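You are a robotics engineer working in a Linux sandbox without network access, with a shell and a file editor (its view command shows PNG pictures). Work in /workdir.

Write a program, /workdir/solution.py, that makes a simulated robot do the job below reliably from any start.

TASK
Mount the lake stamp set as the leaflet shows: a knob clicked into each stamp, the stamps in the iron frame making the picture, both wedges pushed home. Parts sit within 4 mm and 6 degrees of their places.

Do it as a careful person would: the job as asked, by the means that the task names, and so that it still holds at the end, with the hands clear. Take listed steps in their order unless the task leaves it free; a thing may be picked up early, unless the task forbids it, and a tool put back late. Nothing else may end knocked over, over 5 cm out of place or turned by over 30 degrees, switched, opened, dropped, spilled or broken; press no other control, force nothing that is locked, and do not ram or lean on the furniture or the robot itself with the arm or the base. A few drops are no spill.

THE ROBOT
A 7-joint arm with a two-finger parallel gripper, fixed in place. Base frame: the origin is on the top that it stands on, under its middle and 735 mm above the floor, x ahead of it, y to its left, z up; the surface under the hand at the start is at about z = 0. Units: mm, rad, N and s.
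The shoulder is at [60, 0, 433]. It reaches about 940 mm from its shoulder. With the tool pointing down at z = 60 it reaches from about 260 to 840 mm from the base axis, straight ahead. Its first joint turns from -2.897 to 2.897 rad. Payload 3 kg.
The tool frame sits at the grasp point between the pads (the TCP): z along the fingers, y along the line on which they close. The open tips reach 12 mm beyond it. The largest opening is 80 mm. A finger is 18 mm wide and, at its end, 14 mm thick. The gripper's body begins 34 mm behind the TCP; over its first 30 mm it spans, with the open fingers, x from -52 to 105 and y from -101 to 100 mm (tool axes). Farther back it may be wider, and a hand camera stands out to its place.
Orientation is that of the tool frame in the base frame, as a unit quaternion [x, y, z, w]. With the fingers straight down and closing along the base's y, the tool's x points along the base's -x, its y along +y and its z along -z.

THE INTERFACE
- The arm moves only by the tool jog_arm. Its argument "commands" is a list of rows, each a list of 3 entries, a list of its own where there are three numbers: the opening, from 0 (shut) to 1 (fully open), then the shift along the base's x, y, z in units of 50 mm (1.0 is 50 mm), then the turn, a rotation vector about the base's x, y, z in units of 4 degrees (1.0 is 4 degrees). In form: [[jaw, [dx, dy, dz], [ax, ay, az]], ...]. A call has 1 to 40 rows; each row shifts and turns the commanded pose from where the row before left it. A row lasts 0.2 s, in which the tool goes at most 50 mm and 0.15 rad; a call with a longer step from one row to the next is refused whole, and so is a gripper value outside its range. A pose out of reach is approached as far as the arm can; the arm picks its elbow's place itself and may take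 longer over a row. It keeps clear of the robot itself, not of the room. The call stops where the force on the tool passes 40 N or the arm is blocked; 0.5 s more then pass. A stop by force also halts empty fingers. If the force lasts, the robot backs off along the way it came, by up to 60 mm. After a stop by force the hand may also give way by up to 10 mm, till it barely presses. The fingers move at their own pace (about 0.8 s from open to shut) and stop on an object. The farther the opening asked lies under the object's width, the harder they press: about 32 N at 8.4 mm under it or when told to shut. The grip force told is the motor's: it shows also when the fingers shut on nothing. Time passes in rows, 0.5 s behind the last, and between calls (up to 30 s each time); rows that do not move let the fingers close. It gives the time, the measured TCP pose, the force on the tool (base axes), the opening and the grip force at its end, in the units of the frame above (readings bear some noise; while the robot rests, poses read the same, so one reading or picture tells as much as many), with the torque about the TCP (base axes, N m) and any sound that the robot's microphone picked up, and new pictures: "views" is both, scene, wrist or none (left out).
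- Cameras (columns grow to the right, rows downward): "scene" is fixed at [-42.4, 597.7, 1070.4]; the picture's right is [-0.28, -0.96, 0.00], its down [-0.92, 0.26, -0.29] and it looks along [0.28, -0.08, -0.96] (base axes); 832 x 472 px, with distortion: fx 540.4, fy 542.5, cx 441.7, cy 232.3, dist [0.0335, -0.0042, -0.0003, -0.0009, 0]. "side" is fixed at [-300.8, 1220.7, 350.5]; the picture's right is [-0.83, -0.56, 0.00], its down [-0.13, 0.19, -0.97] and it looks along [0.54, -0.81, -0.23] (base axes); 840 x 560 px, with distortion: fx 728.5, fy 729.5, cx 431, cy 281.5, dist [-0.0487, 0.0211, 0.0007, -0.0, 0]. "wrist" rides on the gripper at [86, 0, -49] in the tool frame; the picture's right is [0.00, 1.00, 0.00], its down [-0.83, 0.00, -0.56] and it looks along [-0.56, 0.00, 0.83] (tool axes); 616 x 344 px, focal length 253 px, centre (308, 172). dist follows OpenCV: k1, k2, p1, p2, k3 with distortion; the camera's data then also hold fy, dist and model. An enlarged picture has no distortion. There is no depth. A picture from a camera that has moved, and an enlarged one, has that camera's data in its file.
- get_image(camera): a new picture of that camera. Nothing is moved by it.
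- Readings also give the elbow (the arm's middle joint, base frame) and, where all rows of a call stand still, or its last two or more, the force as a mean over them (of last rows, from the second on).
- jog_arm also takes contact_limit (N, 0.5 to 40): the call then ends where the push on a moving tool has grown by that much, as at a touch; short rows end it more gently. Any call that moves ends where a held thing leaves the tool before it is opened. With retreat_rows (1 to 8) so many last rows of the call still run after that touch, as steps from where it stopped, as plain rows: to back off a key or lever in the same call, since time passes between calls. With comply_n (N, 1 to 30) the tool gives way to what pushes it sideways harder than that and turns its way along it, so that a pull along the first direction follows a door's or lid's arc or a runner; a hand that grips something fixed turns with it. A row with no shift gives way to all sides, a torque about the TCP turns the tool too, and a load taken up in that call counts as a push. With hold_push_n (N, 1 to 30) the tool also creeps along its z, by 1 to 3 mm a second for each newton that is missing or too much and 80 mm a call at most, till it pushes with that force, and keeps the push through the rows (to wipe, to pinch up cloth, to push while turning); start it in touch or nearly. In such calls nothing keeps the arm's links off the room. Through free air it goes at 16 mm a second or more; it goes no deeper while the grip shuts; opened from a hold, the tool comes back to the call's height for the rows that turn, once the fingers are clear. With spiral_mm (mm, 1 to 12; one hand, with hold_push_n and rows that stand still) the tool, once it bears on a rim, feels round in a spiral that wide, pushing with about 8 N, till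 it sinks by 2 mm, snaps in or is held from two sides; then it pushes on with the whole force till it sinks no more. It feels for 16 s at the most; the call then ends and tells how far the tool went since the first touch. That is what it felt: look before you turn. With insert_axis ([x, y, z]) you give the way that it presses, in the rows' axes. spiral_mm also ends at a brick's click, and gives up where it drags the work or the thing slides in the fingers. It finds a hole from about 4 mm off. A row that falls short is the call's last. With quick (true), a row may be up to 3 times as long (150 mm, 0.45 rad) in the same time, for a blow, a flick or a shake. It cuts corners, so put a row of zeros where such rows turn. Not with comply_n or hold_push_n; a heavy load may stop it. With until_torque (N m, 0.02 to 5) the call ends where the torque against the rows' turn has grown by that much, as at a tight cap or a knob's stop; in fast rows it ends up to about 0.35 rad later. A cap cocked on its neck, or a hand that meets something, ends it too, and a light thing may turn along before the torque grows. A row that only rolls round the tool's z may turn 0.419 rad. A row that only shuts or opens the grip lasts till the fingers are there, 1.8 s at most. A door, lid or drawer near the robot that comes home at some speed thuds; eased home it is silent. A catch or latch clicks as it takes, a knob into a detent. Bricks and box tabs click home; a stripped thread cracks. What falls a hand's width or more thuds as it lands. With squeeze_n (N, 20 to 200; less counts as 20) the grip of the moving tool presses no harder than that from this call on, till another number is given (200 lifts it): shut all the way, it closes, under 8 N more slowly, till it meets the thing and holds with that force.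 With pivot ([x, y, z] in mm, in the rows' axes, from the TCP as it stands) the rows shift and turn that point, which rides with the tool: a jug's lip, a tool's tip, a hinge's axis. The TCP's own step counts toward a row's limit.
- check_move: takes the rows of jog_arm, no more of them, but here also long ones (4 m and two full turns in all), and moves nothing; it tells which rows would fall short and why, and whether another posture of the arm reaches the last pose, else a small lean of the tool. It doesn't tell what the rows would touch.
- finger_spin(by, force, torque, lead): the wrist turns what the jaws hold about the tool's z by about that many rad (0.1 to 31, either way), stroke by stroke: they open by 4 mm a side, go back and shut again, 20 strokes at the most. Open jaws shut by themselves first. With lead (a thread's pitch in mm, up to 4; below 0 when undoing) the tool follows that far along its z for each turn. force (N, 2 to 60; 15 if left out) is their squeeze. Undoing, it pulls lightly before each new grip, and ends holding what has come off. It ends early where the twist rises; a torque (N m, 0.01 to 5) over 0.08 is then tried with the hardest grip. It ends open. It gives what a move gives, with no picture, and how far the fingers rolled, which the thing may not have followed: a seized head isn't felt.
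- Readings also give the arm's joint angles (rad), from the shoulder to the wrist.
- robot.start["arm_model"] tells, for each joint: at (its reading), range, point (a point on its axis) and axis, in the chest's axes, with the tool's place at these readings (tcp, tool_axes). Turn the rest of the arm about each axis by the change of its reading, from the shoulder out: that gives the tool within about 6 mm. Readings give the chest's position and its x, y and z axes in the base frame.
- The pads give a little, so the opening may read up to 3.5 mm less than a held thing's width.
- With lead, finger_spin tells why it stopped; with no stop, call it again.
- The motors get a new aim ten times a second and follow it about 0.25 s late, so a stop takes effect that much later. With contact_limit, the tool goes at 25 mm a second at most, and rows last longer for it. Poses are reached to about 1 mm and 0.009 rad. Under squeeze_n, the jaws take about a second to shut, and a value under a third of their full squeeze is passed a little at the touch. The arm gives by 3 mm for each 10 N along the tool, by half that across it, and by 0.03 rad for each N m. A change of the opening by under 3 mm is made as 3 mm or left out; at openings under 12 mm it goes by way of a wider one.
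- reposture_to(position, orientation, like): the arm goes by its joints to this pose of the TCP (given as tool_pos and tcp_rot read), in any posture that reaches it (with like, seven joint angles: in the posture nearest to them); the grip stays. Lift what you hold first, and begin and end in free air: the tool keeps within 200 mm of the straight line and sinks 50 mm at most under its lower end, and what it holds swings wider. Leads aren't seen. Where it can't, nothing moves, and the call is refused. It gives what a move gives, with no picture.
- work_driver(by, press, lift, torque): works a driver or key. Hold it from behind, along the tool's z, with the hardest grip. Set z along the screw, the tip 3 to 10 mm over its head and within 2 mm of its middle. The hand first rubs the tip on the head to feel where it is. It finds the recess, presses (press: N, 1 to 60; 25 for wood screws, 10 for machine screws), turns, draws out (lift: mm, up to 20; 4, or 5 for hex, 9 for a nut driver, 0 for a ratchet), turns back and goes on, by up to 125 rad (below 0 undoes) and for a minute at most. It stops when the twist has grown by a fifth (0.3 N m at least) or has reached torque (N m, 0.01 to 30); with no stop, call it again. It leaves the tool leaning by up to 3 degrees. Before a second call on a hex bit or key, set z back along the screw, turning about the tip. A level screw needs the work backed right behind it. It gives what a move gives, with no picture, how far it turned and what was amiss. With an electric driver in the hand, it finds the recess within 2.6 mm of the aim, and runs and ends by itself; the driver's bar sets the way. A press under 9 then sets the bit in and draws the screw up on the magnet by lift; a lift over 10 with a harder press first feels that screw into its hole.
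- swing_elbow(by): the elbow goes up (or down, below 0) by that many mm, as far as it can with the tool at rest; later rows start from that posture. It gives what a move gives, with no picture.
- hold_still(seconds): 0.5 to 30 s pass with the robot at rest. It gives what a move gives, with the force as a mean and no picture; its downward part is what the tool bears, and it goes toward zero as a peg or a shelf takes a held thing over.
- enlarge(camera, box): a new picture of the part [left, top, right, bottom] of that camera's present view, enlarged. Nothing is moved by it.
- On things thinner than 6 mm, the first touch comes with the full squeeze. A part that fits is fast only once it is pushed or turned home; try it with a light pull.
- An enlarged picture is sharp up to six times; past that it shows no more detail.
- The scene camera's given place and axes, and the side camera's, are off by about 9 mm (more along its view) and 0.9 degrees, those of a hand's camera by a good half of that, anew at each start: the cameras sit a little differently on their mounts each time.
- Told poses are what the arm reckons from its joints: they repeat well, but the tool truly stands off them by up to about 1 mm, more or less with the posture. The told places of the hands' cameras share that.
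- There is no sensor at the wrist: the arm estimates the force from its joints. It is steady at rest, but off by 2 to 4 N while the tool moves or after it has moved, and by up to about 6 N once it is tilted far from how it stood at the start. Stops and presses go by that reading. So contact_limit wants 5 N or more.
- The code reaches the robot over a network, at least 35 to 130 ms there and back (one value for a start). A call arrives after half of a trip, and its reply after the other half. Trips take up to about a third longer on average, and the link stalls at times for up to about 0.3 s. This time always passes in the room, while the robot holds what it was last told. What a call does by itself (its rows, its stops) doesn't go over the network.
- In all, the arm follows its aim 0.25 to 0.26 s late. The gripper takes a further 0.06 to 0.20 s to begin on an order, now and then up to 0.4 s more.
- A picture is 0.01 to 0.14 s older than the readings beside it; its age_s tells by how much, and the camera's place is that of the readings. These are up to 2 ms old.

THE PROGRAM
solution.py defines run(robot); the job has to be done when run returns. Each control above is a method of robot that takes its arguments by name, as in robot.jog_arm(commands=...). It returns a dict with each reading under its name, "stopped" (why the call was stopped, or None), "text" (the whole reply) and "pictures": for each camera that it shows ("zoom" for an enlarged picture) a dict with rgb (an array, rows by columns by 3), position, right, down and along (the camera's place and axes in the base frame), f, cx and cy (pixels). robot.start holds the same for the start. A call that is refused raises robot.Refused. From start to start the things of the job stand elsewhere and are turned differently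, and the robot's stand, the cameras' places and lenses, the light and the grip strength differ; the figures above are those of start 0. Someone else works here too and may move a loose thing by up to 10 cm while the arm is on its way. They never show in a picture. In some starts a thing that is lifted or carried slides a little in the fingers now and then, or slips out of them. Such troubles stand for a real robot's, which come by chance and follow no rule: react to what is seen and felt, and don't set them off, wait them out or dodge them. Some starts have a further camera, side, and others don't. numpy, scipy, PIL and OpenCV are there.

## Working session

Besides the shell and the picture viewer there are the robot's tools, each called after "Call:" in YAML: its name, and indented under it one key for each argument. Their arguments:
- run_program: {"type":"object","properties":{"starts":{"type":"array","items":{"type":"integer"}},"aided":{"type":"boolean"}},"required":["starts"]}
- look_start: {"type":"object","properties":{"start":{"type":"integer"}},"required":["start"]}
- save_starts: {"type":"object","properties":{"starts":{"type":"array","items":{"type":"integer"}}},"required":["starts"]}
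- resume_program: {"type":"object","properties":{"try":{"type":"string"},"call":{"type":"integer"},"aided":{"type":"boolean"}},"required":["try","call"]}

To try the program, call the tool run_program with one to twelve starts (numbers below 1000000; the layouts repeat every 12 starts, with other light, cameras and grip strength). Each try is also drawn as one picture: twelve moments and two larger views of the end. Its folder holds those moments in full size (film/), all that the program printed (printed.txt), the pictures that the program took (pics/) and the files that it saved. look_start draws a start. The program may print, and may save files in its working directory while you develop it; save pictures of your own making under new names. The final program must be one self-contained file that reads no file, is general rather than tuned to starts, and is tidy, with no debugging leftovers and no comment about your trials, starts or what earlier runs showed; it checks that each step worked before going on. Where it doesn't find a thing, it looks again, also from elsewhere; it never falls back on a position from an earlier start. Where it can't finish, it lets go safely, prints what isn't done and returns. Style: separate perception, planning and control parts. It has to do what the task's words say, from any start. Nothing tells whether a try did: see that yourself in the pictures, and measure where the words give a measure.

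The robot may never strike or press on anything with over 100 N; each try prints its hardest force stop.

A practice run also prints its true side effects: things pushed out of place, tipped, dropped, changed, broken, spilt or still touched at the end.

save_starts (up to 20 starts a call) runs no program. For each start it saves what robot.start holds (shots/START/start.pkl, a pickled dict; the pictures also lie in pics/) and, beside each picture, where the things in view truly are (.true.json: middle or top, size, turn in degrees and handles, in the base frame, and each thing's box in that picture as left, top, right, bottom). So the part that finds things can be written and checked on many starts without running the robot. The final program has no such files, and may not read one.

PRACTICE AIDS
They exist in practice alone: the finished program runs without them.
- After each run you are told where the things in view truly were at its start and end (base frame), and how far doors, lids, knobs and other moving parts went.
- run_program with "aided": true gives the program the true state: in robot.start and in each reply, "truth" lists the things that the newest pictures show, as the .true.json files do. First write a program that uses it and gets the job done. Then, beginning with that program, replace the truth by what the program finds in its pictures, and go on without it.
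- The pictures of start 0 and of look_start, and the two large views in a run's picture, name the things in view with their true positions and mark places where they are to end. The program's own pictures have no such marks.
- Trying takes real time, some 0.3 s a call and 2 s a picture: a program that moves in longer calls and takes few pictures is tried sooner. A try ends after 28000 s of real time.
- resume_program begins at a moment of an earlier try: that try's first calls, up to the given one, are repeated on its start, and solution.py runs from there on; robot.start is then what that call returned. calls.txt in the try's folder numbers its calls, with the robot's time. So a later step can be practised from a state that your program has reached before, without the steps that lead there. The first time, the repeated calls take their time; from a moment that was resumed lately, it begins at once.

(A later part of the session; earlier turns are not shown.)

```bash
cd /workdir; cat src/40_arm* src/42_routes* src/44_grasps*
```

```text
# ======================================================================================
# Planning: the robot's shape and reach
# ======================================================================================

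FULL_OPENING, FINGER_TIP = 80.0, 12.0
CAMERA = shift(86, 0, -49) @ turn(y=-34.3) @ turn(z=90)
HAND = np.array([box((-22, -103, -60), (22, 103, -34)),
                 box((-33, -108, -110), (33, 108, -60)),
                 box((-50, -50, -250), (50, 50, -110)),
                 box((-54, -20, -86), (-20, 20, -43)),
                 box((30, -22, -104), (95, 22, -76)),
                 CAMERA @ box((-22, -11, -36), (22, 17, -6))])
FINGER = np.array([box((-9, 0, -6), (9, 14.4, FINGER_TIP)),
                   box((-10.5, 0, -20), (10.5, 21, -6)),
                   box((-11, 0, -34), (11, 27, -20))])
WRIST = box((-60, -60, -60), (60, 60, 60))
ROBOT_STAND = np.array([box((-200, -131, 58), (149, 219, 101)),
                        box((-200, -131, 0), (149, 150, 58)),
                        box((-40, -85, 0), (138, 85, 520)),
                        box((-215, 130, 0), (-105, 240, 1200))])


def finger_boxes(opening):
    """Both fingers, in the tool's axes."""
    finger = shift(y=opening / 2) @ FINGER
    return np.concatenate([finger, turn(z=180) @ finger])


class Chain:
    """The arm's kinematics. Joints and poses come in stacks."""

    REST = np.array([0, 0.3, 0, 2.0, 0, 0.84, 0])
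    PULL = np.array([0, 0, 0.3, 0, 0.1, 0, 0])
    STRETCHED = 0.6

    def __init__(self, start):
        model = start["arm_model"]
        chest, tool = shift(*start["chest position"]), shift(*model["tcp"])
        chest[:3, :3] = np.transpose(start["chest axes"])
        tool[:3, :3] = Rotation.from_matrix(np.transpose(model["tool_axes"])).as_matrix()
        self.tool, self.at = chest @ tool, np.array(model["at"])
        self.points = place(chest, model["point"])
        self.axes = unit(np.array(model["axis"]) @ chest[:3, :3].T)
        self.low, self.high = (np.array(model["range"]) + (0.08, -0.08)).T
        self.low[3] = self.STRETCHED

    def forward(self, joints):
        """The tool's poses, and each joint's point and axis."""
        link, points, axes = np.tile(np.eye(4), (len(joints), 1, 1)), [], []
        for point, axis, angle in zip(self.points, self.axes, (joints - self.at).T):
            points.append(place(link, point))
            axes.append(link[:, :3, :3] @ axis)
            step = np.tile(np.eye(4), (len(joints), 1, 1))
            step[:, :3, :3] = Rotation.from_rotvec(angle[:, None] * axis).as_matrix()
            step[:, :3, 3] = point - step[:, :3, :3] @ point
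            link = link @ step
        return link @ self.tool, np.stack(points, 1), np.stack(axes, 1)

    def first_guess(self, poses):
        joints = np.tile(self.REST, (len(poses), 1))
        joints[:, 0] = np.radians(heading(place(poses, (0, 0, -200)) - self.points[0]))
        spin = joints[:, 0] - np.radians(heading(poses[:, :3, 1]) - 90)
        middle = (self.low[6] + self.high[6]) / 2
        joints[:, 6] = middle + np.radians(wrapped(np.degrees(spin - middle)))
        return joints

    def solve(self, poses, joints=None):
        """Joints that reach these poses with the elbow high, and their strain (inf: too far)."""
        joints = self.first_guess(poses) if joints is None else joints
        for step in range(30):
            joints = np.clip(joints, self.low, self.high)
            tools, points, axes = self.forward(joints)
            miss = np.hstack([(origin(poses) - origin(tools)) / 300,
                              np.radians(turn_between(tools, poses))])
            if step == 29:
                break
            rates = np.concatenate([np.cross(axes, origin(tools)[:, None] - points) / 300, axes], 2)
            pull = -joints * self.PULL * (step < 18)
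            downhill = (rates @ miss[..., None])[..., 0]
            held = (joints <= self.low) & (downhill < 0) | (joints >= self.high) & (downhill > 0)
            rates[held] = 0
            across = np.swapaxes(rates, 1, 2)
            wanted = miss[..., None] - across @ pull[..., None]
            change = pull + (rates @ np.linalg.solve(across @ rates + 2e-3 * np.eye(6), wanted))[..., 0]
            joints = joints + change / np.maximum(1, np.abs(change).max(1, keepdims=True) / 0.5)
        return joints, np.where(length(miss) < 0.004, self.strain(joints), np.inf)

    def strain(self, joints):
        """How awkward a posture is: near a joint's limit, or with the arm twisted."""
        room = np.minimum(joints - self.low, self.high - joints)
        return (np.maximum(0, 1 - room / 0.35) ** 2).sum(1) + joints[:, 2] ** 2 + 0.3 * joints[:, 4] ** 2

    def wrist_boxes(self, joints):
        boxes = np.tile(WRIST, (len(joints), 1, 1, 1))
        boxes[:, 0, :3, 3] = self.forward(joints)[1][:, 5]
        return boxes


# ======================================================================================
# Planning: routes and viewpoints
# ======================================================================================

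LOOSE_LAYER = slab(0, 0, 4000, 4000, 36)  # no route goes as low as the parts that lie about


def between(start, end, shares):
    """Poses on the straight way from one pose to another."""
    step, twist = origin(end) - origin(start), turn_between(start, end)
    poses = np.array([turn(*twist * share) @ start for share in shares])
    poses[:, :3, 3] = origin(start) + np.outer(shares, step)
    return poses


def subdivided(poses, stride=12.0, swing=5.0):
    fine = [poses[:1]]
    for start, end in zip(poses, poses[1:]):
        count = max(length(origin(end) - origin(start)) / stride, length(turn_between(start, end)) / swing)
        fine.append(between(start, end, np.linspace(0, 1, int(count) + 2)[1:]))
    return np.concatenate(fine)


def at_least(poses, height):
    raised = np.array(poses)
    raised[..., 2, 3] = np.maximum(raised[..., 2, 3], height)
    return raised


def is_clear(route, body, obstacles):
    """Whether a body keeps its distance along a route, or at least as much as at its ends."""
    room = clearance(subdivided(route)[:, None] @ body, np.concatenate([obstacles, [LOOSE_LAYER]]))
    return room.min() >= min(12, room[0], room[-1]) - 1


def routes(chain, start, joints, goal, body, obstacles):
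    """Clear routes for the tool, the shortest first."""
    if length(origin(goal) - origin(start)) < 150 and length(turn_between(start, goal)) < 30:
        if is_clear(np.array([start, goal]), body, obstacles):
            yield [goal]
    end = chain.solve(goal[None])[0][0]
    count = max(np.abs(end - joints).max() / 0.125, length(origin(goal) - origin(start)) / 35)
    swing = chain.forward(np.linspace(joints, end, min(int(count), 28) + 2))[0]
    swing[0], swing[-1] = start, goal
    for height in (0, 90, 115, 145, 200, 270, 350):
        route = np.array([start, *at_least(swing, height), goal])
        if is_clear(route, body, obstacles):
            yield list(route[1:])


def looking_at(target, distance, yaw, pitch):
    """The tool's pose in which the hand camera looks at a point."""
    tool = turn(z=yaw) @ DOWN @ turn(y=pitch)
    return moved(tool, target - place(tool @ CAMERA, (0, 0, distance)))


def easiest(chain, poses, costs, joints, body, obstacles):
    """These poses by rising effort, without those that are out of reach or too tight."""
    ends, strain = chain.solve(poses)
    room = np.minimum(clearance(poses[:, None] @ body, obstacles),
                      clearance(chain.wrist_boxes(ends), obstacles))
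    effort = np.where(room < 15, np.inf, costs + 1.5 * strain + 0.15 * np.abs(ends - joints).max(1))
    return poses[np.argsort(effort)[:np.isfinite(effort).sum()]]


# ======================================================================================
# Planning: grasps and places
# ======================================================================================

APPROACH = np.array([0, 5, 12, 22, 36, 55])  # the hand comes in and leaves on a line this long
PICK_GAPS, RELEASE_GAP = (3.5, 5, 7, 10, 14), 5.0  # how much wider than a part the fingers open
FINE_GRASP = 2.0  # a grasp that costs less is good enough to mount a part with


@dataclass
class Grasp:
    """The tool's pose in a part's axes, the part's width there, and how poor a choice it is."""
    hold: np.ndarray
    width: float
    cost: float


@dataclass
class Reach:
    """A pose at which the hand takes or leaves a part, and the direction that it comes from."""
    grasp: Grasp
    tool: np.ndarray
    back: np.ndarray
    opening: float
    cost: float

    @property
    def part(self):
        return self.tool @ inverse(self.grasp.hold)

    def short_by(self, distance=APPROACH[-1]):
        return moved(self.tool, self.back * distance)

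    def for_part_at(self, pose):
        return replace(self, tool=pose @ self.grasp.hold)


def pinch(lowest, yaw, pitch, aside=0.0, across=0.0):
    """A tool pose over the origin, with the lowest corner of its pads at this height."""
    rise = FINGER_TIP * np.cos(np.radians(pitch)) + 9 * abs(np.sin(np.radians(pitch)))
    return turn(z=yaw) @ shift(aside, across, lowest + rise) @ DOWN @ turn(y=pitch)


def box_grasps(thing, solid, axes, depths):
    """Grasps of one of a part's boxes, however it lies: across each of these axes that is about level."""
    grasps, into = [], inverse(thing.pose @ solid)[:3, :3]
    for across in [2 * (thing.pose @ solid)[:3, axis] for axis in axes]:
        closing = unit(across)
        if abs(closing[2]) > 0.6:
            continue
        up = unit((0, 0, 1) - closing * closing[2])
        top = shift(*origin(thing.pose @ solid) + up / np.abs(into @ up).max())
        top[:3, :3] = np.column_stack([np.cross(closing, up), closing, up])
        end = max(1 / np.abs(into @ top[:3, 0]).max() - 5, 0)
        for yaw, aside, depth, pitch in itertools.product((0, 180), {0, -end / 2, end / 2, -end, end}, depths,
                                                          (*range(-36, 49, 12), 56)):
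            cost = 4 + abs(aside) / 14 + abs(pitch) / 40 + (depths[0] - depth) / 4
            hold = inverse(thing.pose) @ top @ pinch(-depth, yaw, pitch, aside)
            grasps.append(Grasp(hold, length(across), cost))
    return grasps


def stamp_grasps(stamp):
    """Shallow upright grasps suit the frame; deep leaning ones reach more places."""
    upright = [Grasp(pinch(-8, yaw, 0, aside), stamp.design.size[yaw % 180 == 0], abs(aside) / 7)
               for yaw in (0, 90, 180, 270) for aside in (0, -7, 7) if tilt_of(stamp.pose) < 15]
    return upright + box_grasps(stamp, stamp.design.boxes[0], (0, 1, 2), (18, 14, 10, 6))


def knob_grasps(knob):
    """Grasps of the head. Leaning along a lying knob, the hand can stand it up afterwards."""
    if tilt_of(knob.pose) < 20:
        return [Grasp(pinch(KNOB_LENGTH - 16, yaw, 0), KNOB_WIDTH, 0) for yaw in range(0, 360, 15)]
    head = shift(*place(knob.pose, (0, 0, KNOB_HEAD))) @ turn(z=heading(knob.pose[:3, 2]))
    points = place(inverse(head), np.concatenate(knob.hulls))
    grasps = []
    for yaw, aside, lowest in itertools.product(range(0, 360, 15), (0, -5, 5), (-7.8, -6.5, -5)):
        askew = abs(wrapped(2 * yaw)) / 2
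        along, across, _ = place(turn(z=-yaw), points).T
        between_pads = across[np.abs(along - aside) < 12]
        width, middle = np.ptp(between_pads), (between_pads.min() + between_pads.max()) / 2
        for pitch in (-30, -15, 0, 15, 30, 40, 45, 50) if askew <= 15 else (-20, 0, 20):
            tool = head @ pinch(lowest, yaw, pitch, aside + pitch / 22, middle)
            cost = min(askew, 135 - askew) / 12 + (lowest + 7.8) / 2 + abs(aside) / 4 + abs(pitch - 45) / 100
            grasps.append(Grasp(inverse(knob.pose) @ tool, width, cost))
    return grasps


def wedge_grasps(wedge):
    """Grasps across the handle's width."""
    upright = [Grasp(shift(z=WEDGE_HEIGHT) @ pinch(-20, yaw, pitch), WEDGE_HANDLE, abs(pitch) / 10)
               for yaw in (90, 270) for pitch in (0, -15, 15) if tilt_of(wedge.pose) < 15]
    return upright + box_grasps(wedge, wedge.design.boxes[1], (0,), (12, 7, 5))


GRASPS = {"stamp": stamp_grasps, "knob": knob_grasps, "wedge": wedge_grasps}


def unrest(design, pose):
    """How poor an attitude is for a part that is let go in it. A stamp on its side is half righted."""
    tilt = tilt_of(pose)
    if design is KNOB:
        return abs(tilt - 90 + KNOB_SLOPE) / 15
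    if design.kind == "wedge":
        return np.degrees(np.arccos(min(1, abs(pose[2, 1])))) / 15
    return tilt / 12 if tilt < 42 else 8 + abs(tilt - 90) / 8 if abs(tilt - 90) < 16 else 16


def rests(thing, grasp):
    """The poses over the origin in which a hand with this grasp can leave a part on level
    ground, with their costs, best first."""
    tool, found = thing.pose @ grasp.hold, []
    body = np.concatenate([HAND, finger_boxes(grasp.width + RELEASE_GAP)])
    for pitch in (np.degrees(np.arcsin(tool[2, 0])), *range(-36, 61, 6)):
        pose = DOWN @ turn(y=pitch) @ inverse(grasp.hold)
        points = place(pose, np.concatenate(thing.design.hulls))
        pose = moved(pose, (*-points[:, :2].mean(0), 0.5 - points[:, 2].min()))
        drop = np.concatenate([3 - corners(pose @ grasp.hold @ HAND)[..., 2].ravel(),
                               0.8 - corners(pose @ grasp.hold @ body)[..., 2].ravel(), [0]]).max()
        found.append((moved(pose, (0, 0, drop)), drop / 1.5 + unrest(thing.design, pose)))
    return sorted(found, key=lambda rest: rest[1])


class Planner:
    """Chooses how to take a part and where to leave it. Goals are pairs of a pose and a cost."""

    def __init__(self, chain, scene):
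        self.chain, self.scene = chain, scene
        self.failures = []  # poses of the tool that have not worked, and are shunned

    def reaches(self, thing, options, spares):
        """Those of the options (a grasp, the part's pose, a cost) that the hand can come to, best
        first: from above, or else along the fingers. The spares are gaps to open them by."""
        if not options:
            return []
        obstacles, ground = self.scene.obstacles(thing), self.scene.kit @ GROUND
        tools = np.array([pose @ grasp.hold for grasp, pose, _ in options])
        fingers = np.array([finger_boxes(grasp.width + spares[0]) for grasp, _, _ in options])
        hands = tools[:, None] @ np.concatenate([fingers, np.tile(HAND, (len(tools), 1, 1, 1))], 1)
        free = np.flatnonzero((clearance(hands, obstacles, 1) > 0.7) & (clearance(hands, ground, 1) > 0.3))
        if not len(free):
            return []
        options, tools = [options[i] for i in free], tools[free]
        closing = tools[:, :3, 1]
        up = unit((0, 0, 1) - closing * closing[:, 2:])
        return self.approaches(thing, options, tools, up, spares) or \
            self.approaches(thing, options, tools, -tools[:, :3, 2], spares)

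    def approaches(self, thing, options, tools, backs, spares):
        """The options with a free way in these directions, each with the opening of most room."""
        obstacles = self.scene.obstacles(thing)
        ways = np.tile(tools[:, None], (1, len(APPROACH), 1, 1))
        ways[..., :3, 3] += backs[:, None] * APPROACH[:, None]

        def room_for(bodies, obstacles=obstacles):
            swept = ways[:, :, None] @ np.array(bodies)[:, None]
            return clearance(swept.reshape(len(ways), -1, 4, 4), obstacles, 8.0)

        joints, strain = self.chain.solve(tools)
        strain = np.maximum(strain, self.chain.solve(ways[:, -1], joints)[1])
        openings = np.minimum(np.add.outer(spares, [grasp.width for grasp, _, _ in options]), FULL_OPENING)
        rooms = np.array([np.minimum(room_for([finger_boxes(opening) for opening in row]), spare / 2)
                          for row, spare in zip(openings, spares)])
        room = np.minimum(rooms.max(0), room_for([HAND]) / 2)
        lifts = room_for([inverse(grasp.hold) @ thing.design.boxes for grasp, _, _ in options], ROBOT_STAND)
        able = np.isfinite(strain) & (room > 0.7) & (lifts > 2)
        able &= clearance(self.chain.wrist_boxes(joints), obstacles) > 5
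        for failure in self.failures:
            strain = strain + 6 * np.exp(-separation(tools, failure) / 25)
        found = [Reach(options[i][0], tools[i], backs[i], openings[rooms[:, i].argmax(), i],
                       options[i][2] + 0.7 * strain[i] + 3 / room[i]) for i in np.flatnonzero(able)]
        return sorted(found, key=lambda reach: reach.cost)

    def picks(self, thing, grasps=None):
        grasps = GRASPS[thing.design.kind](thing) if grasps is None else grasps
        return self.reaches(thing, [(grasp, thing.pose, grasp.cost) for grasp in grasps], PICK_GAPS)

    def puts(self, thing, grasp, goals):
        return self.reaches(thing, [(grasp, pose, cost) for pose, cost in goals], (RELEASE_GAP,))

    def effort(self, thing):
        """How hard a part is to get at."""
        return min([pick.cost for pick in self.picks(thing)], default=np.inf)

    def direct_pick(self, thing, goals, tries=10):
        """The best pick from which the part can go straight to one of the goals, if any."""
        fine = [grasp for grasp in GRASPS[thing.design.kind](thing) if grasp.cost < FINE_GRASP]
        best, least = None, np.inf
        for pick in self.picks(thing, fine)[:tries]:
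            puts = self.puts(thing, pick.grasp, goals) if pick.cost + 1.2 < least else []
            if puts and pick.cost + puts[0].cost < least:
                best, least = pick, pick.cost + puts[0].cost
        return best

    def free_corner(self, design):
        """How far to the right and to the front of its place a stamp is clear of its neighbours."""
        half, home = np.array(design.size) / 2, origin(design.home)[:2]
        right, front = 0.0, 0.0
        for other in self.scene.things:
            if other.mounted and other.design is not design:
                low, high = self.scene.outline(other)
                across, behind = origin(other.design.home)[:2] - home
                if behind == 0 and across < 0:
                    right = max(right, high[0] + 0.8 - (home[0] - half[0]))
                elif behind > 0 and low[0] < home[0] + half[0] + 3 and high[0] > home[0] - half[0]:
                    front = max(front, home[1] + half[1] - (low[1] - 0.8))
        return np.array([right, -front, 0])

    def stamp_goals(self, design):
        """A stamp over its place; where the fingers find no room it is let go a little higher."""
        pose = self.scene.kit @ shift(*self.free_corner(design)) @ design.home
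        return [(moved(pose, (0, 0, drop)), 0.25 * drop) for drop in np.arange(1, 14.1, 0.5)]

    def knob_goals(self, stamp):
        return [(stamp.knob.pose @ turn(z=yaw), 0.0) for yaw in range(0, 360, 15)]

    def wedge_goals(self, design):
        return [(self.scene.kit @ design.home @ turn(z=yaw), 0.0) for yaw in (0, 180)]

    def rack_goals(self, knob):
        """A knob standing in a rack's hole where it can be taken from above, turned any way."""
        holes = self.scene.kit @ np.array([shift(*hole) for hole in RACK_HOLES])
        rooms = clearance((holes @ slab(0, 0, 40, 40, 50, 9))[:, None], self.scene.obstacles(knob))
        stands = holes[rooms > 1] @ SEATED
        costs = [self.effort(Thing(KNOB, stand)) + length(origin(stand) - knob.middle) / 400 for stand in stands]
        return [(stand @ turn(z=yaw), cost - min(costs)) for stand, cost in zip(stands, costs)
                if cost < np.inf for yaw in range(0, 360, 20)]

    def spare_goals(self, thing, grasp):
        """A part lying where it has room all round, in easy reach: on the mat or before it."""
        kit = self.scene.kit
        spots = place(kit, [(x, y, 0) for x in range(-290, 291, 29) for y in (-250, -220, *range(-120, 81, 25))])
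        spots[:, 2] = [ground_height(kit, spot) for spot in spots]
        side = length(np.ptp(np.concatenate(thing.design.hulls), axis=0))
        areas = np.array([[shift(*spot) @ slab(0, 0, side, side, 30, 1)] for spot in spots])
        room = clearance(areas, np.concatenate([self.scene.obstacles(), [kit @ FRAME_ROOM]]), 50)
        costs = 50 / np.maximum(room, 1) + np.abs(length(spots[:, :2]) - 520) / 120 + \
            length(spots - thing.middle) / 400 + 1.5 * (np.abs(spots[:, 2] - kit[2, 3] - MAT_TOP) > 1)
        return [(shift(*spots[i]) @ turn(z=yaw) @ rest, costs[i] + cost) for rest, cost in rests(thing, grasp)[:2]
                for i in np.argsort(costs)[:16] if room[i] > 5 for yaw in range(0, 360, 30)]

    def relay_pick(self, thing):
        """The best pick from which a part can be laid elsewhere, and righted if it has toppled."""
        picks = sorted(self.picks(thing), key=lambda pick: pick.cost + rests(thing, pick.grasp)[0][1])
        for pick in picks[:10]:
            if self.puts(thing, pick.grasp, self.spare_goals(thing, pick.grasp)):
                return pick
        return None
```

```bash
cd /workdir; cat src/60_control* src/62_pilot* src/64_eyes*
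```

```text
# ======================================================================================
# Control
# ======================================================================================

class Arm:
    """Moves the arm and the fingers, and keeps their latest readings."""

    def __init__(self, robot):
        self.robot, self.opening = robot, FULL_OPENING
        self.read(robot.start)
        self.aim = self.pose

    def read(self, reply):
        self.pose = shift(*reply["tool_pos"])
        self.pose[:3, :3] = Rotation.from_quat(reply["tcp_rot"]).as_matrix()
        self.joints = np.array(reply["joint angles"])
        self.force = np.array(reply["ft_force"])
        self.width = reply["gripper_width"]
        self.heard = str(reply.get("heard", ""))
        self.stopped = reply["stopped"]

    def row(self, step=np.zeros(3), twist=np.zeros(3)):
        return [self.opening / FULL_OPENING, (step / 50).tolist(), (twist / 4).tolist()]

    def rows(self, poses, stride=40.0, swing=8.0):
        """Rows from the present aim through these poses."""
        rows = []
        for last, pose in zip([self.aim, *poses], poses):
            step, twist = origin(pose) - origin(last), turn_between(last, pose)
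            count = int(np.ceil(max(length(step) / stride, length(twist) / swing, 1)))
            rows += [self.row(step / count, twist / count)] * count
        return rows

    def jog(self, poses, stride=40.0, **options):
        """Goes through the poses; tells whether it was stopped on the way."""
        rows = self.rows(poses, stride) + [self.row()]
        for first in range(0, len(rows), 40):
            self.read(self.robot.jog_arm(commands=rows[first:first + 40], **options))
            if self.stopped:
                self.aim = self.pose
                if "left the tool" in self.stopped:
                    raise Setback("the part has slipped out of the fingers")
                return True
        self.aim = poses[-1]
        return False

    def move(self, *poses, stride=40.0):
        """Goes through the poses in free air, and checks that it has come to the last."""
        stopped = self.jog(poses, stride)
        miss = length(origin(self.pose) - origin(poses[-1]))
        astray = miss > 5 or length(turn_between(self.pose, poses[-1])) > 3
        self.aim = self.pose
        if stopped or astray:
            raise Setback(f"the arm has stopped {miss:.0f} mm short")

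    def feel(self, *poses, limit=8.0, stride=2.5):
        """Goes through the poses, slowly to the last, till it touches something; tells how far
        short it has stayed."""
        for pose in poses:
            stopped = self.jog([pose], stride if pose is poses[-1] else 5.0, contact_limit=limit)
            self.aim = self.pose
            if stopped:
                break
        return length(origin(self.pose) - origin(poses[-1]))

    def feel_for_hole(self):
        """Feels round for a hole under what the hand holds, and sinks it in."""
        self.read(self.robot.jog_arm(commands=[self.row()] * 5, hold_push_n=10, spiral_mm=4,
                                     insert_axis=[0, 0, -1]))
        self.aim = self.pose

    def press(self, most=30.0):
        """Pushes down step by step up to a force or a click, and eases off; tells if it clicked."""
        clicked = False
        for _ in range(9):
            stopped = self.jog([moved(self.aim, (0, 0, -1.5))])
            clicked = "snap" in self.heard or "click" in self.heard
            if clicked or stopped or self.force[2] > most:
                break
        self.jog([self.pose])
        return clicked

    def can_follow(self, poses):
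        rows = self.rows(poses, stride=1000, swing=90)
        return "would fall short" not in self.robot.check_move(commands=rows)["text"]

    def set_fingers(self, opening):
        self.opening = float(np.clip(opening, 0, FULL_OPENING))
        self.read(self.robot.jog_arm(commands=[self.row()] * 2))

    def raise_elbow(self):
        self.read(self.robot.swing_elbow(by=150))
        self.aim = self.pose

    def reposture(self, pose, joints):
        try:
            self.read(self.robot.reposture_to(
                position=origin(pose).tolist(), like=joints.tolist(),
                orientation=Rotation.from_matrix(pose[:3, :3]).as_quat().tolist()))
        except self.robot.Refused as refusal:
            raise Setback("the arm cannot change its posture") from refusal
        self.aim = self.pose

    def picture(self, camera="wrist", box=None):
        if box is None:
            return self.robot.get_image(camera=camera)["pictures"][camera]
        return self.robot.enlarge(camera=camera, box=box)["pictures"]["zoom"]


class Pilot:
    """Takes the hand through the room on planned routes."""

    def __init__(self, arm, chain, scene):
        self.arm, self.chain, self.scene = arm, chain, scene
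        self.load = NO_BOXES  # what the hand holds, in the tool's axes

    @property
    def body(self):
        return np.concatenate([HAND, finger_boxes(max(self.arm.opening, self.arm.width)), self.load])

    def travel(self, goal, *onward):
        """Goes to a pose in free air, in a posture that can go on through the onward poses."""
        arm, obstacles = self.arm, self.scene.obstacles()
        for remedy in (None, self.draw_out, arm.raise_elbow, lambda: self.change_posture(goal)):
            if remedy:
                remedy()
            found = routes(self.chain, arm.pose, arm.joints, goal, self.body, obstacles)
            for route in itertools.islice(found, 2):
                if arm.can_follow([*route, *onward]):
                    arm.move(*route)
                    return
        raise Setback("the arm finds no way there")

    def draw_out(self):
        """Moves to where the arm has more freedom: off its stand, or in from full stretch."""
        start = self.arm.pose
        step = unit(origin(start)[:2]) * np.clip(480 - length(origin(start)[:2]), -130, 130)
        for share, rise in ((1, 100), (1, 40), (0.5, 10)):
            goal = moved(start, (*share * step, rise))
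            if is_clear(np.array([start, goal]), self.body, self.scene.obstacles()) and self.arm.can_follow([goal]):
                return self.arm.move(goal)

    def change_posture(self, goal):
        """Goes by the joints, high above everything, to the usual posture over a goal."""
        arm, high = self.arm, at_least([self.arm.pose, goal], 320)
        arm.jog(high[:1])
        ends, strain = self.chain.solve(high[1:])
        swing = self.chain.forward(np.linspace(arm.joints, ends[0], 30))[0]
        if np.isfinite(strain[0]) and clearance(swing[:, None] @ self.body, self.scene.obstacles()).min() > 15:
            arm.reposture(high[1], ends[0])

    def take_viewpoint(self, poses, costs):
        """Goes to the easiest of these poses."""
        choice = easiest(self.chain, np.array(poses), np.array(costs), self.arm.joints, self.body,
                         self.scene.obstacles())
        for pose in choice[:3]:
            try:
                return self.travel(pose)
            except Setback:
                continue
        raise Setback("the camera cannot be brought there")


class Eyes:
    """Takes the hand's camera to where it is needed, and keeps the scene up to date."""

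    STATIONS = [(-320, 70), (0, 70), (320, 70), (320, -210), (0, -210), (-320, -210)]
    FURTHER = [(-160, 110), (160, 110), (-160, -90), (160, -90), (-470, 170), (470, 170), (-470, -100),
               (470, -100), (-300, -370), (0, -370), (-330, 260), (330, 260)]

    def __init__(self, arm, pilot, scene):
        self.arm, self.pilot, self.scene = arm, pilot, scene
        self.camera = CAMERA

    def picture(self, target, half):
        """The wrist picture, enlarged to reach this far round a point."""
        whole = View(self.arm.robot.start["pictures"]["wrist"], self.arm.pose @ self.camera)
        reach = whole.size * min(0.5, half * whole.scale(target) / whole.size[1])
        middle = np.clip(whole.project(target), reach, whole.size - reach)
        return self.arm.picture(box=[int(edge) for edge in (*(middle - reach), *(middle + reach))])

    def view(self, thing=None, half=None):
        """What the hand's camera shows: all of it, or enlarged round a part."""
        if thing is None:
            picture = self.arm.picture()
        else:
            picture = self.picture(thing.middle, half or max(40, 0.55 * thing.design.size[0] + 12))
        screens = [self.arm.pose @ finger_boxes(self.arm.width), self.scene.fixtures()]
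        return View(picture, self.arm.pose @ self.camera, np.concatenate(screens))

    def aim(self, points, distance, obstacles, earlier=()):
        """Brings the camera to where it sees these points, from another side than earlier views."""
        target, kit_yaw = np.mean(points, axis=0), heading(self.scene.kit[:3, 0])
        stances = list(itertools.product((0, 80), range(0, 360, 30), (-10, 5, 20, 35, 50)))
        poses = np.array([looking_at(target, distance + more, kit_yaw + yaw, pitch)
                          for more, yaw, pitch in stances])
        cameras = poses @ CAMERA
        costs = np.array([more / 60 + abs(pitch - 15) / 40 for more, _, pitch in stances])
        costs += [4 * hidden(origin(camera), points, obstacles).mean() for camera in cameras]
        for view in earlier:
            costs += 6 * ramp(length(cameras[:, :3, 2] - view.pose[:3, 2]), 0.65, 0.2)
        self.pilot.take_viewpoint(poses, costs)

    def overview(self, spot, earlier=()):
        """A wide view round a point of the kit's plan."""
        area = [(spot[0] + x, spot[1] + y, 25) for x in (-60, 0, 60) for y in (-60, 0, 60)]
        self.arm.set_fingers(FULL_OPENING)
        self.aim(place(self.scene.kit, area), 340, self.scene.fixtures(), earlier)
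        return self.view()

    def find_kit(self):
        """Spots the kit from above, then measures it and the hand camera's mount from close by."""
        kit, score = spot_kit(View(self.arm.picture("scene")))
        if score < 0.45:
            raise Setback("the iron frame is not in sight")
        self.scene.kit, top, shots, wholes = kit, place(kit, (0, 0, FRAME_TOP)), [], []
        self.arm.set_fingers(FULL_OPENING)
        for yaw, pitch, distance in ((90, 34, 260), (90, 0, 200), (180, 5, 230), (270, 0, 200),
                                     (0, 5, 230), (90, 30, 170)):
            yaws = heading(kit[:3, 0]) + yaw + np.array([0, -20, 20])
            self.pilot.take_viewpoint([looking_at(top, distance, yaw, pitch) for yaw in yaws], [0, 0.5, 0.5])
            shots.append((self.picture(top, 115), self.arm.pose))
            wholes.append(self.arm.picture())
        steady = dict(wholes[0], rgb=np.median([picture["rgb"] for picture in wholes], axis=0))
        fits = [fit_frame(shots, steady, kit, depth) for depth in (-16, -8, 0, 8, 16)]
        kit, camera, share = max(fits, key=lambda fit: fit[2])
        if share < 0.72:
            raise Setback("the iron frame's edges are not clear")
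        self.scene.kit, self.camera = kit, camera
        self.scene.leaflet = fit_leaflet([self.overview((x, 130)) for x in (-230, 0, 230)], kit)
        self.scene.things = [Thing(WEDGES[name], kit @ rest) for name, rest in WEDGE_RESTS.items()]

    def search(self, near=None):
        """Looks for the missing parts, first round a point, and inspects what it finds."""
        spots = list(self.STATIONS)
        if near is not None:
            first = place(inverse(self.scene.kit), near)[:2]
            spots = [tuple(first)] + sorted(spots, key=lambda spot: length(spot - first))
        earlier = {}
        for spot in spots + self.FURTHER + spots:
            if not self.scene.missing():
                self.inspect_new()
            if not self.scene.missing():
                return
            try:
                earlier[spot] = [self.overview(spot, earlier.get(spot, ()))]
            except Setback:
                continue
            self.scene.note_parts(earlier[spot][0], place(self.scene.kit, (*spot, 0)), 240)
        self.inspect_new()

    def inspect_new(self):
        """Inspects the parts that were only sighted, the nearest first."""
        while new := [thing for thing in self.scene.things if not thing.inspected]:
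            self.inspect(min(new, key=lambda thing: length(thing.middle - origin(self.arm.pose))))

    def inspect(self, thing):
        """Measures a part from two sides; it is forgotten if it isn't there."""
        views, points = [], corners(thing.pose @ thing.design.boxes).reshape(-1, 3)
        points = thing.middle + 0.6 * (points - thing.middle) + (0, 0, 4)
        for _ in range(2):
            self.aim(points, 170, self.scene.obstacles(thing), views)
            views.append(self.view(thing))
        kind, others = thing.design.kind, self.scene.neighbours(thing)
        found = FITS[kind](views, thing, (6, 6, 4, 12, 12, 12), shift(*thing.middle), others)
        if thing.design is KNOB and found.match < 0.8:
            found = max(found, *knob_fits(views, thing.middle, others), key=self.scene.credit)
        if thing.design is KNOB:
            found = settled(views, found, self.scene.kit, others)
        self.accept(thing, found)

    def accept(self, thing, found):
        thing.pose, thing.inspected = found.pose, self.scene.credit(found) > GOOD_MATCH[thing.design.kind]
        if not thing.inspected:
            self.scene.forget(thing)
        return thing.inspected

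    def check(self, thing, held=None):
        """Measures a part once more from where the hand is, at the height and tilt known."""
        others = self.scene.neighbours(thing) + [held] * (held is not None)
        spread, axes = (3, 3, 0.1, 0.15, 0.15, 4), shift(*thing.middle)
        if not self.accept(thing, FITS[thing.design.kind]([self.view(thing)], thing, spread, axes, others)):
            raise Setback(f"the {thing.design.title} is not where it was")

    def check_held(self, thing):
        """Sees whether a part has slid down or swung between the fingers. One view cannot tell
        small changes well, nor show a knob in the fingers' shade: these are left to touch."""
        if thing.design is KNOB:
            return
        axes = shift(*origin(self.arm.pose)) @ turn(z=heading(self.arm.pose[:3, 1]))
        others = [other for other in self.scene.neighbours(thing) if other.design.kind == "wedge"]
        found = FITS[thing.design.kind]([self.view(thing)], thing, (0.3, 0.12, 4, 8, 0.6, 0.6), axes, others)
        if found.match > 0.65 and separation(found.pose, thing.pose) > 6:
            thing.pose = found.pose
```

```bash
cd /workdir; cat src/66_hand* src/80_job* dev/hook.py dev/j.py dev/n.sh dev/ed.py dev/common.py
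```

```text
class Hand:
    """Takes parts, carries them and leaves them, and checks each step by touch."""

    PROBES = [(0, 0), (1.8, 0), (-1.8, 0), (0, 1.6), (0, -1.6)]  # where a peg feels for its hole

    def __init__(self, arm, pilot, eyes, planner):
        self.arm, self.pilot, self.eyes, self.planner = arm, pilot, eyes, planner
        self.scene, self.held, self.grasp = planner.scene, None, None

    def hold(self, thing=None, grasp=None):
        self.held, self.grasp = thing, grasp
        self.pilot.load = NO_BOXES if thing is None else inverse(grasp.hold) @ thing.design.boxes

    def go_before(self, reach):
        try:
            self.pilot.travel(reach.short_by(), reach.tool)
        except Setback:
            self.planner.failures.append(reach.tool)
            raise

    def give_up(self, reach, reason):
        self.planner.failures.append(reach.tool)
        self.arm.move(reach.short_by(), stride=15)
        raise Setback(reason)

    def grip(self, thing, pick):
        """Looks at a part once more, comes down on it and shuts the fingers."""
        self.arm.set_fingers(pick.opening)
        self.go_before(pick)
        self.eyes.check(thing)
        pick, thing.inspected = pick.for_part_at(thing.pose), False
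        if self.arm.feel(pick.short_by(25), pick.tool) > 2.5:
            self.give_up(pick, f"the fingers have met something at the {thing.design.title}")
        tool = self.arm.pose @ shift(y=place(inverse(self.arm.pose), origin(pick.tool))[1])
        self.arm.set_fingers(0)
        if not -4.5 < self.arm.width - pick.grasp.width < 2:
            self.arm.set_fingers(pick.opening)
            self.give_up(pick, f"the fingers have missed the {thing.design.title}")
        self.scene.forget(thing)
        self.hold(thing, replace(pick.grasp, hold=inverse(thing.pose) @ tool))
        return pick

    def take(self, thing, pick):
        self.arm.move(self.grip(thing, pick).short_by(), stride=15)

    def best_put(self, goals, near=None):
        puts = self.planner.puts(self.held, self.grasp, goals)
        if not puts:
            raise Setback(f"the {self.held.design.title} cannot be put there as it is held")
        return puts[0] if near is None else min(puts, key=lambda put: put.cost + separation(put.tool, near) / 10)

    def bring(self, goals):
        """Carries the part to before the best of the goals, and sees there how it is held."""
        put = self.best_put(goals)
        for _ in range(3):
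            self.go_before(put)
            self.held.pose = self.arm.pose @ inverse(self.grasp.hold)
            self.eyes.check_held(self.held)
            self.hold(self.held, replace(self.grasp, hold=inverse(self.held.pose) @ self.arm.pose))
            put = self.best_put(goals, near=put.tool)
            if separation(put.short_by(), self.arm.pose) < 12:
                return put
        raise Setback(f"the {self.held.design.title} keeps sliding in the fingers")

    def leave(self, put, pose):
        """Opens the fingers, notes the part at this pose and draws back."""
        thing = self.held
        self.arm.set_fingers(put.opening)
        thing.pose = pose
        self.scene.things.append(thing)
        self.hold()
        self.arm.aim = self.arm.pose
        self.arm.move(moved(self.arm.pose, put.back * APPROACH[-1]), stride=15)

    def lay_down(self, goals):
        """Lowers the part till it touches, and lets go."""
        put = self.best_put(goals)
        self.go_before(put)
        if self.arm.feel(put.short_by(15), put.short_by(-1.0), limit=6) > 12:
            self.give_up(put, f"something lies where the {self.held.design.title} was to go")
        self.leave(put, put.part)

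    def stand_knob(self, goals):
        put = self.bring(goals)
        if self.arm.feel(put.short_by(16), put.short_by(1.0), limit=7, stride=1.5) > 2.5:
            self.arm.feel_for_hole()
        if abs(self.arm.pose[2, 3] - put.tool[2, 3]) > 4.5:
            self.give_up(put, "the knob has missed the rack's hole")
        self.leave(put, put.part)

    def set_stamp(self, goals):
        """Lowers a stamp into the frame clear of its neighbours, slides it to them and lets go."""
        put, stamp = self.bring(goals), self.held
        aside = self.scene.kit[:3, :3] @ (2, -2, 0)
        if self.arm.feel(moved(put.short_by(25), aside), moved(put.tool, aside)) > 3.5:
            self.give_up(put, f"the {stamp.design.title} has met something in the frame")
        self.arm.move(put.tool)
        floor = place(self.scene.kit, origin(stamp.design.home))[2]
        self.leave(put, moved(put.part, (0, 0, floor - put.part[2, 3])))

    def click_knob(self, stamp):
        """Pushes a knob into a stamp till it clicks, and sets the stamp right by it."""
        put = self.bring(self.planner.knob_goals(stamp))
        self.eyes.check(stamp, self.held)
        put = self.best_put(self.planner.knob_goals(stamp), near=put.tool)
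        for probe in self.PROBES:
            seat = put.tool @ shift(*probe)
            if self.arm.feel(moved(seat, put.back * 15), seat, limit=13, stride=1.5) < 4.5:
                break
            self.arm.move(moved(self.arm.pose, put.back * 6))
        else:
            self.give_up(put, f"the knob has missed the hole of the {stamp.design.title}")
        if not ("snap" in self.arm.heard or self.arm.press()):
            self.give_up(put, f"the knob has not clicked into the {stamp.design.title}")
        knob, stamp.knobbed = self.held, True
        self.leave(put, put.part)
        self.scene.forget(knob)

    def set_wedge(self, goals):
        """Lowers a wedge over the frame's wall, moves it in to the stamps and pushes it home."""
        put, wedge = self.bring(goals), self.held
        outward = put.part[:3, 1] * np.sign(put.part[:3, 1] @ (origin(put.part) - origin(self.scene.kit)))
        rim = FRAME_TOP - FRAME_FLOOR + 2
        if self.arm.feel(moved(put.short_by(40), 2 * outward), moved(put.short_by(rim), 2 * outward)) > 2:
            self.give_up(put, f"the {wedge.design.title} has met something over the frame")
        self.arm.move(put.short_by(rim))
        if self.arm.feel(put.tool, limit=15) > 8:
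            self.give_up(put, f"the {wedge.design.title} has not gone into its gap")
        self.arm.press()
        self.leave(put, self.arm.pose @ inverse(self.grasp.hold))


# ======================================================================================
# The job
# ======================================================================================

class Job:
    """The leaflet's steps, each tried again after a setback."""

    TRIES = 8

    def __init__(self, robot):
        chain, self.scene, self.arm = Chain(robot.start), Scene(), Arm(robot)
        self.pilot, self.planner = Pilot(self.arm, chain, self.scene), Planner(chain, self.scene)
        self.eyes = Eyes(self.arm, self.pilot, self.scene)
        self.hand = Hand(self.arm, self.pilot, self.eyes, self.planner)

    def steps(self):
        steps = [("finding the kit", self.eyes.find_kit)]
        for _, row in STAMP_ROWS:
            steps += [(f"{name} stamp", functools.partial(self.set_stamp, STAMPS[name])) for name in row]
            steps += [(f"{name} knob", functools.partial(self.fit_knob, STAMPS[name])) for name in row]
        return steps + [(wedge.title, functools.partial(self.set_wedge, wedge)) for wedge in WEDGES.values()]

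    def run(self):
        steps = self.steps()
        while steps and self.pursue(*steps[0]):
            steps.pop(0)
        self.pursue("clearing the hand", self.withdraw)
        print("Not done: " + ", ".join(name for name, _ in steps) if steps else "The stamp set is mounted.")

    def pursue(self, name, step):
        for attempt in range(self.TRIES):
            try:
                if attempt:
                    self.free_hand()
                step()
                return True
            except Setback as setback:
                print(f"{name}: {setback}")
        return False

    def free_hand(self):
        """Lays down what the hand still holds."""
        if self.hand.held is not None:
            self.arm.set_fingers(0)
            if self.arm.width < 4:
                self.hand.hold()
            elif self.hand.held.design is KNOB and tilt_of(self.hand.held.pose) < 20:
                self.hand.stand_knob(self.planner.rack_goals(self.hand.held))
            else:
                self.hand.lay_down(self.planner.spare_goals(self.hand.held))

    def withdraw(self):
        self.free_hand()
        self.arm.move(at_least(self.arm.pose, 200))

    def parts(self, design):
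        """The parts of a design, with all that is known brought up to date."""
        self.eyes.search(near=origin(self.arm.pose))
        if not self.scene.all_of(design):
            raise Setback(f"no {design.title} is in sight")
        return self.scene.all_of(design)

    def relay(self, thing):
        """Lays a part where it has room all round."""
        goals = self.planner.spare_goals(thing)
        for pick in self.planner.picks(thing)[:10]:
            if self.planner.puts(thing, pick.grasp, goals):
                self.hand.take(thing, pick)
                self.hand.lay_down(goals)
                return self.eyes.inspect(thing)
        raise Setback(f"the hand cannot get at the {thing.design.title}")

    def fetch(self, thing, goals):
        """Takes a part so that it can go to one of the goals."""
        for _ in range(3):
            if pick := self.planner.direct_pick(thing, goals):
                return self.hand.take(thing, pick)
            self.relay(thing)
            if not thing.inspected:
                break
        raise Setback(f"no good grasp of the {thing.design.title} is found")

    def in_place(self, thing, slack):
        offset, twist = self.scene.offset(thing)
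        return length(offset[:2]) < slack and abs(offset[2]) < 1.5 and length(twist) < 1.3 * slack

    def set_stamp(self, design):
        stamp, = self.parts(design)
        if not self.in_place(stamp, 3.5):
            goals = self.planner.stamp_goals(design)
            self.fetch(stamp, goals)
            self.hand.set_stamp(goals)
            self.eyes.inspect(stamp)
        if not (stamp.inspected and self.in_place(stamp, 3.5)):
            raise Setback("it does not lie in its place")
        stamp.mounted = True

    def fit_knob(self, design):
        stamp, = self.parts(design)
        knob = min(self.parts(KNOB), key=self.planner.effort)
        if tilt_of(knob.pose) > 20:
            self.fetch(knob, self.planner.rack_goals(knob))
            self.hand.stand_knob(self.planner.rack_goals(knob))
        self.fetch(knob, self.planner.knob_goals(stamp))
        self.hand.click_knob(stamp)

    def set_wedge(self, design):
        wedge, = self.parts(design)
        goals = self.planner.wedge_goals(design)
        self.fetch(wedge, goals)
        self.hand.set_wedge(goals)
        self.eyes.inspect(wedge)
        wedge.mounted = True


def run(robot):
    Job(robot).run()
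import pickle,time,builtins
np.set_printoptions(precision=1,suppress=True,linewidth=200)
LOG=[]; OUT=[]; STATE={'t':0,'truth':[],'calls':0}
def note(*a):
    OUT.append('%4d %6.1f '%(STATE['calls'],STATE['t'])+' '.join(str(x) for x in a))
class Spy:
    def __init__(s,r): s._r=r; s.start=r.start; s.Refused=r.Refused
    def __getattr__(s,n):
        f=getattr(s._r,n)
        def g(**k):
            r=f(**k); STATE['calls']+=1
            if isinstance(r,dict):
                STATE['t']=r.get('t',STATE['t'])
                if r.get('truth') and r.get('pictures'): STATE['truth']=r['truth']
                if r.get('stopped') or r.get('heard'): note('  !',n,str(r.get('stopped'))[:50],'heard',r.get('heard'),'f',r.get('ft_force'),'w',r.get('gripper_width'),'at',place(inverse(SC[0].kit),r['tool_pos']) if SC[0].kit is not None else '')
            return r
        return g
def spy_fit(kind,f):
    def g(views,guess,spread,axes=None,others=()):
        r=f(views,guess,spread,axes,others); import sys
        who=sys._getframe(1).f_code.co_name; tr=[t for t in STATE['truth'] if guess.design.name in t['name']]
        t=min(tr,key=lambda t:length(t['centre']-r.middle)) if tr else None
        ok=t is not None and (kind!='knob' or length(t['centre']-r.middle)<12)
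        note('  fit',who,guess.design.name,'m%.2f'%r.match,'at',place(inverse(SC[0].kit),r.middle),'tilt %.1f'%tilt_of(r.pose),'moved',r.middle-guess.middle,'%.1f'%length(turn_between(guess.pose,r.pose)),*(['err',r.middle-t['centre'],'tt',t.get('tilt')] if ok else []),*(['SLIDE',(t['centre']-guess.middle)@axes[:3,:3]] if ok and who=='check_held' else []),'#%d'%len(LOG))
        LOG.append(dict(who=who,name=guess.design.name,guess=guess.pose,pose=r.pose,match=r.match,spread=spread,axes=axes,others=[(o.design.name,o.pose) for o in others],truth=t,
            views=[dict(jpg=cv2.imencode('.jpg',v.rgb.astype('u1'),[1,95,cv2.IMWRITE_JPEG_SAMPLING_FACTOR,cv2.IMWRITE_JPEG_SAMPLING_FACTOR_444])[1],pose=v.pose,screens=v.screens.astype('f4'),f=v.focus[0],cx=v.centre[0]+.5,cy=v.centre[1]+.5) for v in views]))
        return r
    return g
for _k in FITS: FITS[_k]=spy_fit(_k,FITS[_k])
SC=[]
_si=Scene.__init__
def _init(s): _si(s); SC.append(s)
Scene.__init__=_init
def dump_scene(name='scene.pkl'):
    s=SC[0]; pickle.dump(dict(kit=s.kit,leaflet=s.leaflet,things=[(t.design.name,t.pose,t.inspected,t.mounted,t.knobbed) for t in s.things]),open(name,'wb'))
def spy_call(cls,n,show=None):
    f=getattr(cls,n)
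    def g(s,*a,**k):
        note(n,*[x.design.name if isinstance(x,Thing) else x.name if isinstance(x,Design) else 'cost %.1f open %.1f tilt %.0f'%(x.cost,x.opening,180-tilt_of(x.tool)) if isinstance(x,Reach) else '' for x in a])
        try: r=f(s,*a,**k)
        except Setback as e: note('  SETBACK in',n,e); raise
        if show: note('  ',n,'->',show(s,r))
        return r
    setattr(cls,n,g)
def finish():
    dump_scene('end.pkl'); pickle.dump(LOG,open('fits.pkl','wb')); open('notes.txt','w').write('\n'.join(OUT)+'\n')
for _c,_n in ((Hand,'grip'),(Arm,'feel_for_hole'),(Hand,'lay_down'),(Hand,'stand_knob'),(Hand,'set_stamp'),(Hand,'click_knob'),(Hand,'set_wedge'),(Job,'relay'),(Job,'free_hand'),(Eyes,'overview'),(Pilot,'change_posture'),(Arm,'raise_elbow')): spy_call(_c,_n)
spy_call(Arm,'feel',lambda s,r:'%.1f f %s w %.1f'%(r,s.force,s.width))
spy_call(Arm,'press',lambda s,r:'%s z %.1f f %s'%(r,s.pose[2,3]-SC[0].kit[2,3],s.force))
_p=Job.pursue
def _pursue(s,name,step):
    note('=====',name); r=_p(s,name,step)
    if name=='treetop stamp': dump_scene()
    return r
Job.pursue=_pursue
_print=print
def print(*a):
    note('PRINT',*a); _print(STATE['calls'],str(a[0])[:70])
    if 'in sight' in a[0]: raise KeyboardInterrupt
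def run(robot):
    try: Job(Spy(robot)).run()
    except KeyboardInterrupt: pass
    finally:
        s=SC[0]
        for t in s.things:
            if t.mounted: note('final',t.design.name,*s.offset(t))
        finish()
#!/bin/bash
# n.sh run from lines
sed -n "/$2/,\$p" /workdir/runs/$1/notes.txt | grep -v "feel *$\|overview  $\|press$\|PRINT" | sed -E 's/^ *([0-9]+) +[0-9.]+ /\1 /; s/  +/ /g; s/stopped in row ([0-9]+): the force on the tool changed by/touch\1/; s/ heard None//' | cut -c1-140 | head -$3
import os; os.chdir('/workdir')
def sub(f,a,b,n=1):
    f=f if '/' in f else [os.path.join('src',x) for x in os.listdir('src') if x.startswith(f)][0]
    s=open(f).read(); assert a in s,(f,a); open(f,'w').write(s.replace(a,b,n))
def between(f,a,b,new):
    f=f if '/' in f else [os.path.join('src',x) for x in os.listdir('src') if x.startswith(f)][0]
    s=open(f).read(); i=s.index(a); j=s.index(b,i) if b else len(s); open(f,'w').write(s[:i]+new+s[j:])
import sys,pickle,glob,json,time
from sol import *
np.set_printoptions(precision=2,suppress=True,linewidth=170)
def start(i): return pickle.load(open(f'/workdir/shots/{i}/start.pkl','rb'))
def truth(i):
    seen={}
    for f in glob.glob(f'/workdir/shots/{i}/pics/*.true.json'):
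        for t in json.load(open(f))['things']: seen[(t['name'],tuple(t['centre']))]=t
    return list(seen.values())
def true_kit(i):
    w=[t for t in truth(i%12) if t['name']=='long wedge'][0]
    return shift(*w['centre'][:2])@turn(z=w['yaw'])@shift(0,122)
def draw(im,view,solids,col=(255,0,255),k=1):
    for s in solids:
        h=cv2.convexHull(view.project(s).astype('f4')); cv2.polylines(im,[np.round(((h+.5)*k-.5)*16).astype('i4')],True,col,1,cv2.LINE_AA,4)
def tile(ims,n,name='/workdir/dev/a.png',w=None):
    if w: ims=[cv2.resize(i,(w,int(w*ims[0].shape[0]/ims[0].shape[1])),interpolation=cv2.INTER_AREA) for i in ims]
    ims=list(ims)
    while len(ims)%n: ims.append(ims[0]*0)
    cv2.imwrite(name,np.vstack([np.hstack(ims[k:k+n]) for k in range(0,len(ims),n)])[...,::-1].clip(0,255).astype('u1'))
RUNS={0:'010_start0',6:'010_start6',**{i:f'011_start{i}' for i in (13,14,15,16,17,19,20,21,22,23)}}
def log(i): return pickle.load(open(f'/workdir/runs/{RUNS[i]}/log.pkl','rb'))
DES={**STAMPS,**WEDGES,'knob':KNOB}
def scene_of(i):
    kit,th=pickle.load(open('/workdir/dev/scenes.pkl','rb'))[i]; sc=Scene(); sc.kit=kit; sc.things=[Thing(DES[n],p,m) for n,p,m in th]; return sc
def wire(im,v,b,col=(255,0,255),k=1):
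    c=corners(b)
    for i in range(8):
        for j in range(i):
            if bin(i^j).count('1')==1:
                p=np.linspace(c[i],c[j],60); ok=((p-origin(v.pose))@v.pose[:3,2])>20; u=v.project(p)[ok]
                if len(u)>1: cv2.polylines(im,[np.round(((u+.5)*k-.5)*16).clip(-1e6,1e6).astype('i4')],False,col,1,cv2.LINE_AA,4)
def scene_file(path):
    d=pickle.load(open(path,'rb')); sc=Scene(); sc.kit=d['kit']; sc.leaflet=d['leaflet']; sc.things=[Thing(DES[n],p,1,i,m,k) for n,p,i,m,k in d['things']]; return sc
def scene_of(i): return scene_file(f'/workdir/runs/012_start{i}/scene.pkl')
def fits(run): return pickle.load(open(f'/workdir/runs/{run}/fits.pkl','rb'))
def views(e): return [View(dict(v,rgb=cv2.imdecode(v['jpg'],1)),v['pose'],v['screens'].astype(float)) for v in e['views']]
def others(e): return [Thing(DES[n],p) for n,p in e['others']]
def overlay(e,pose=None,guess=False):
    out=[]
    for v in views(e):
        im=v.rgb.astype('u1').copy()
        if guess: draw(im,v,Thing(DES[e['name']],e['guess']).hulls,(255,255,255))
        draw(im,v,Thing(DES[e['name']],e['pose'] if pose is None else pose).hulls,(0,255,255)); cv2.putText(im,'%s %s %.2f'%(e['who'],e['name'],e['match']),(5,22),0,.8,(255,255,0),2); out.append(im)
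    return out
```

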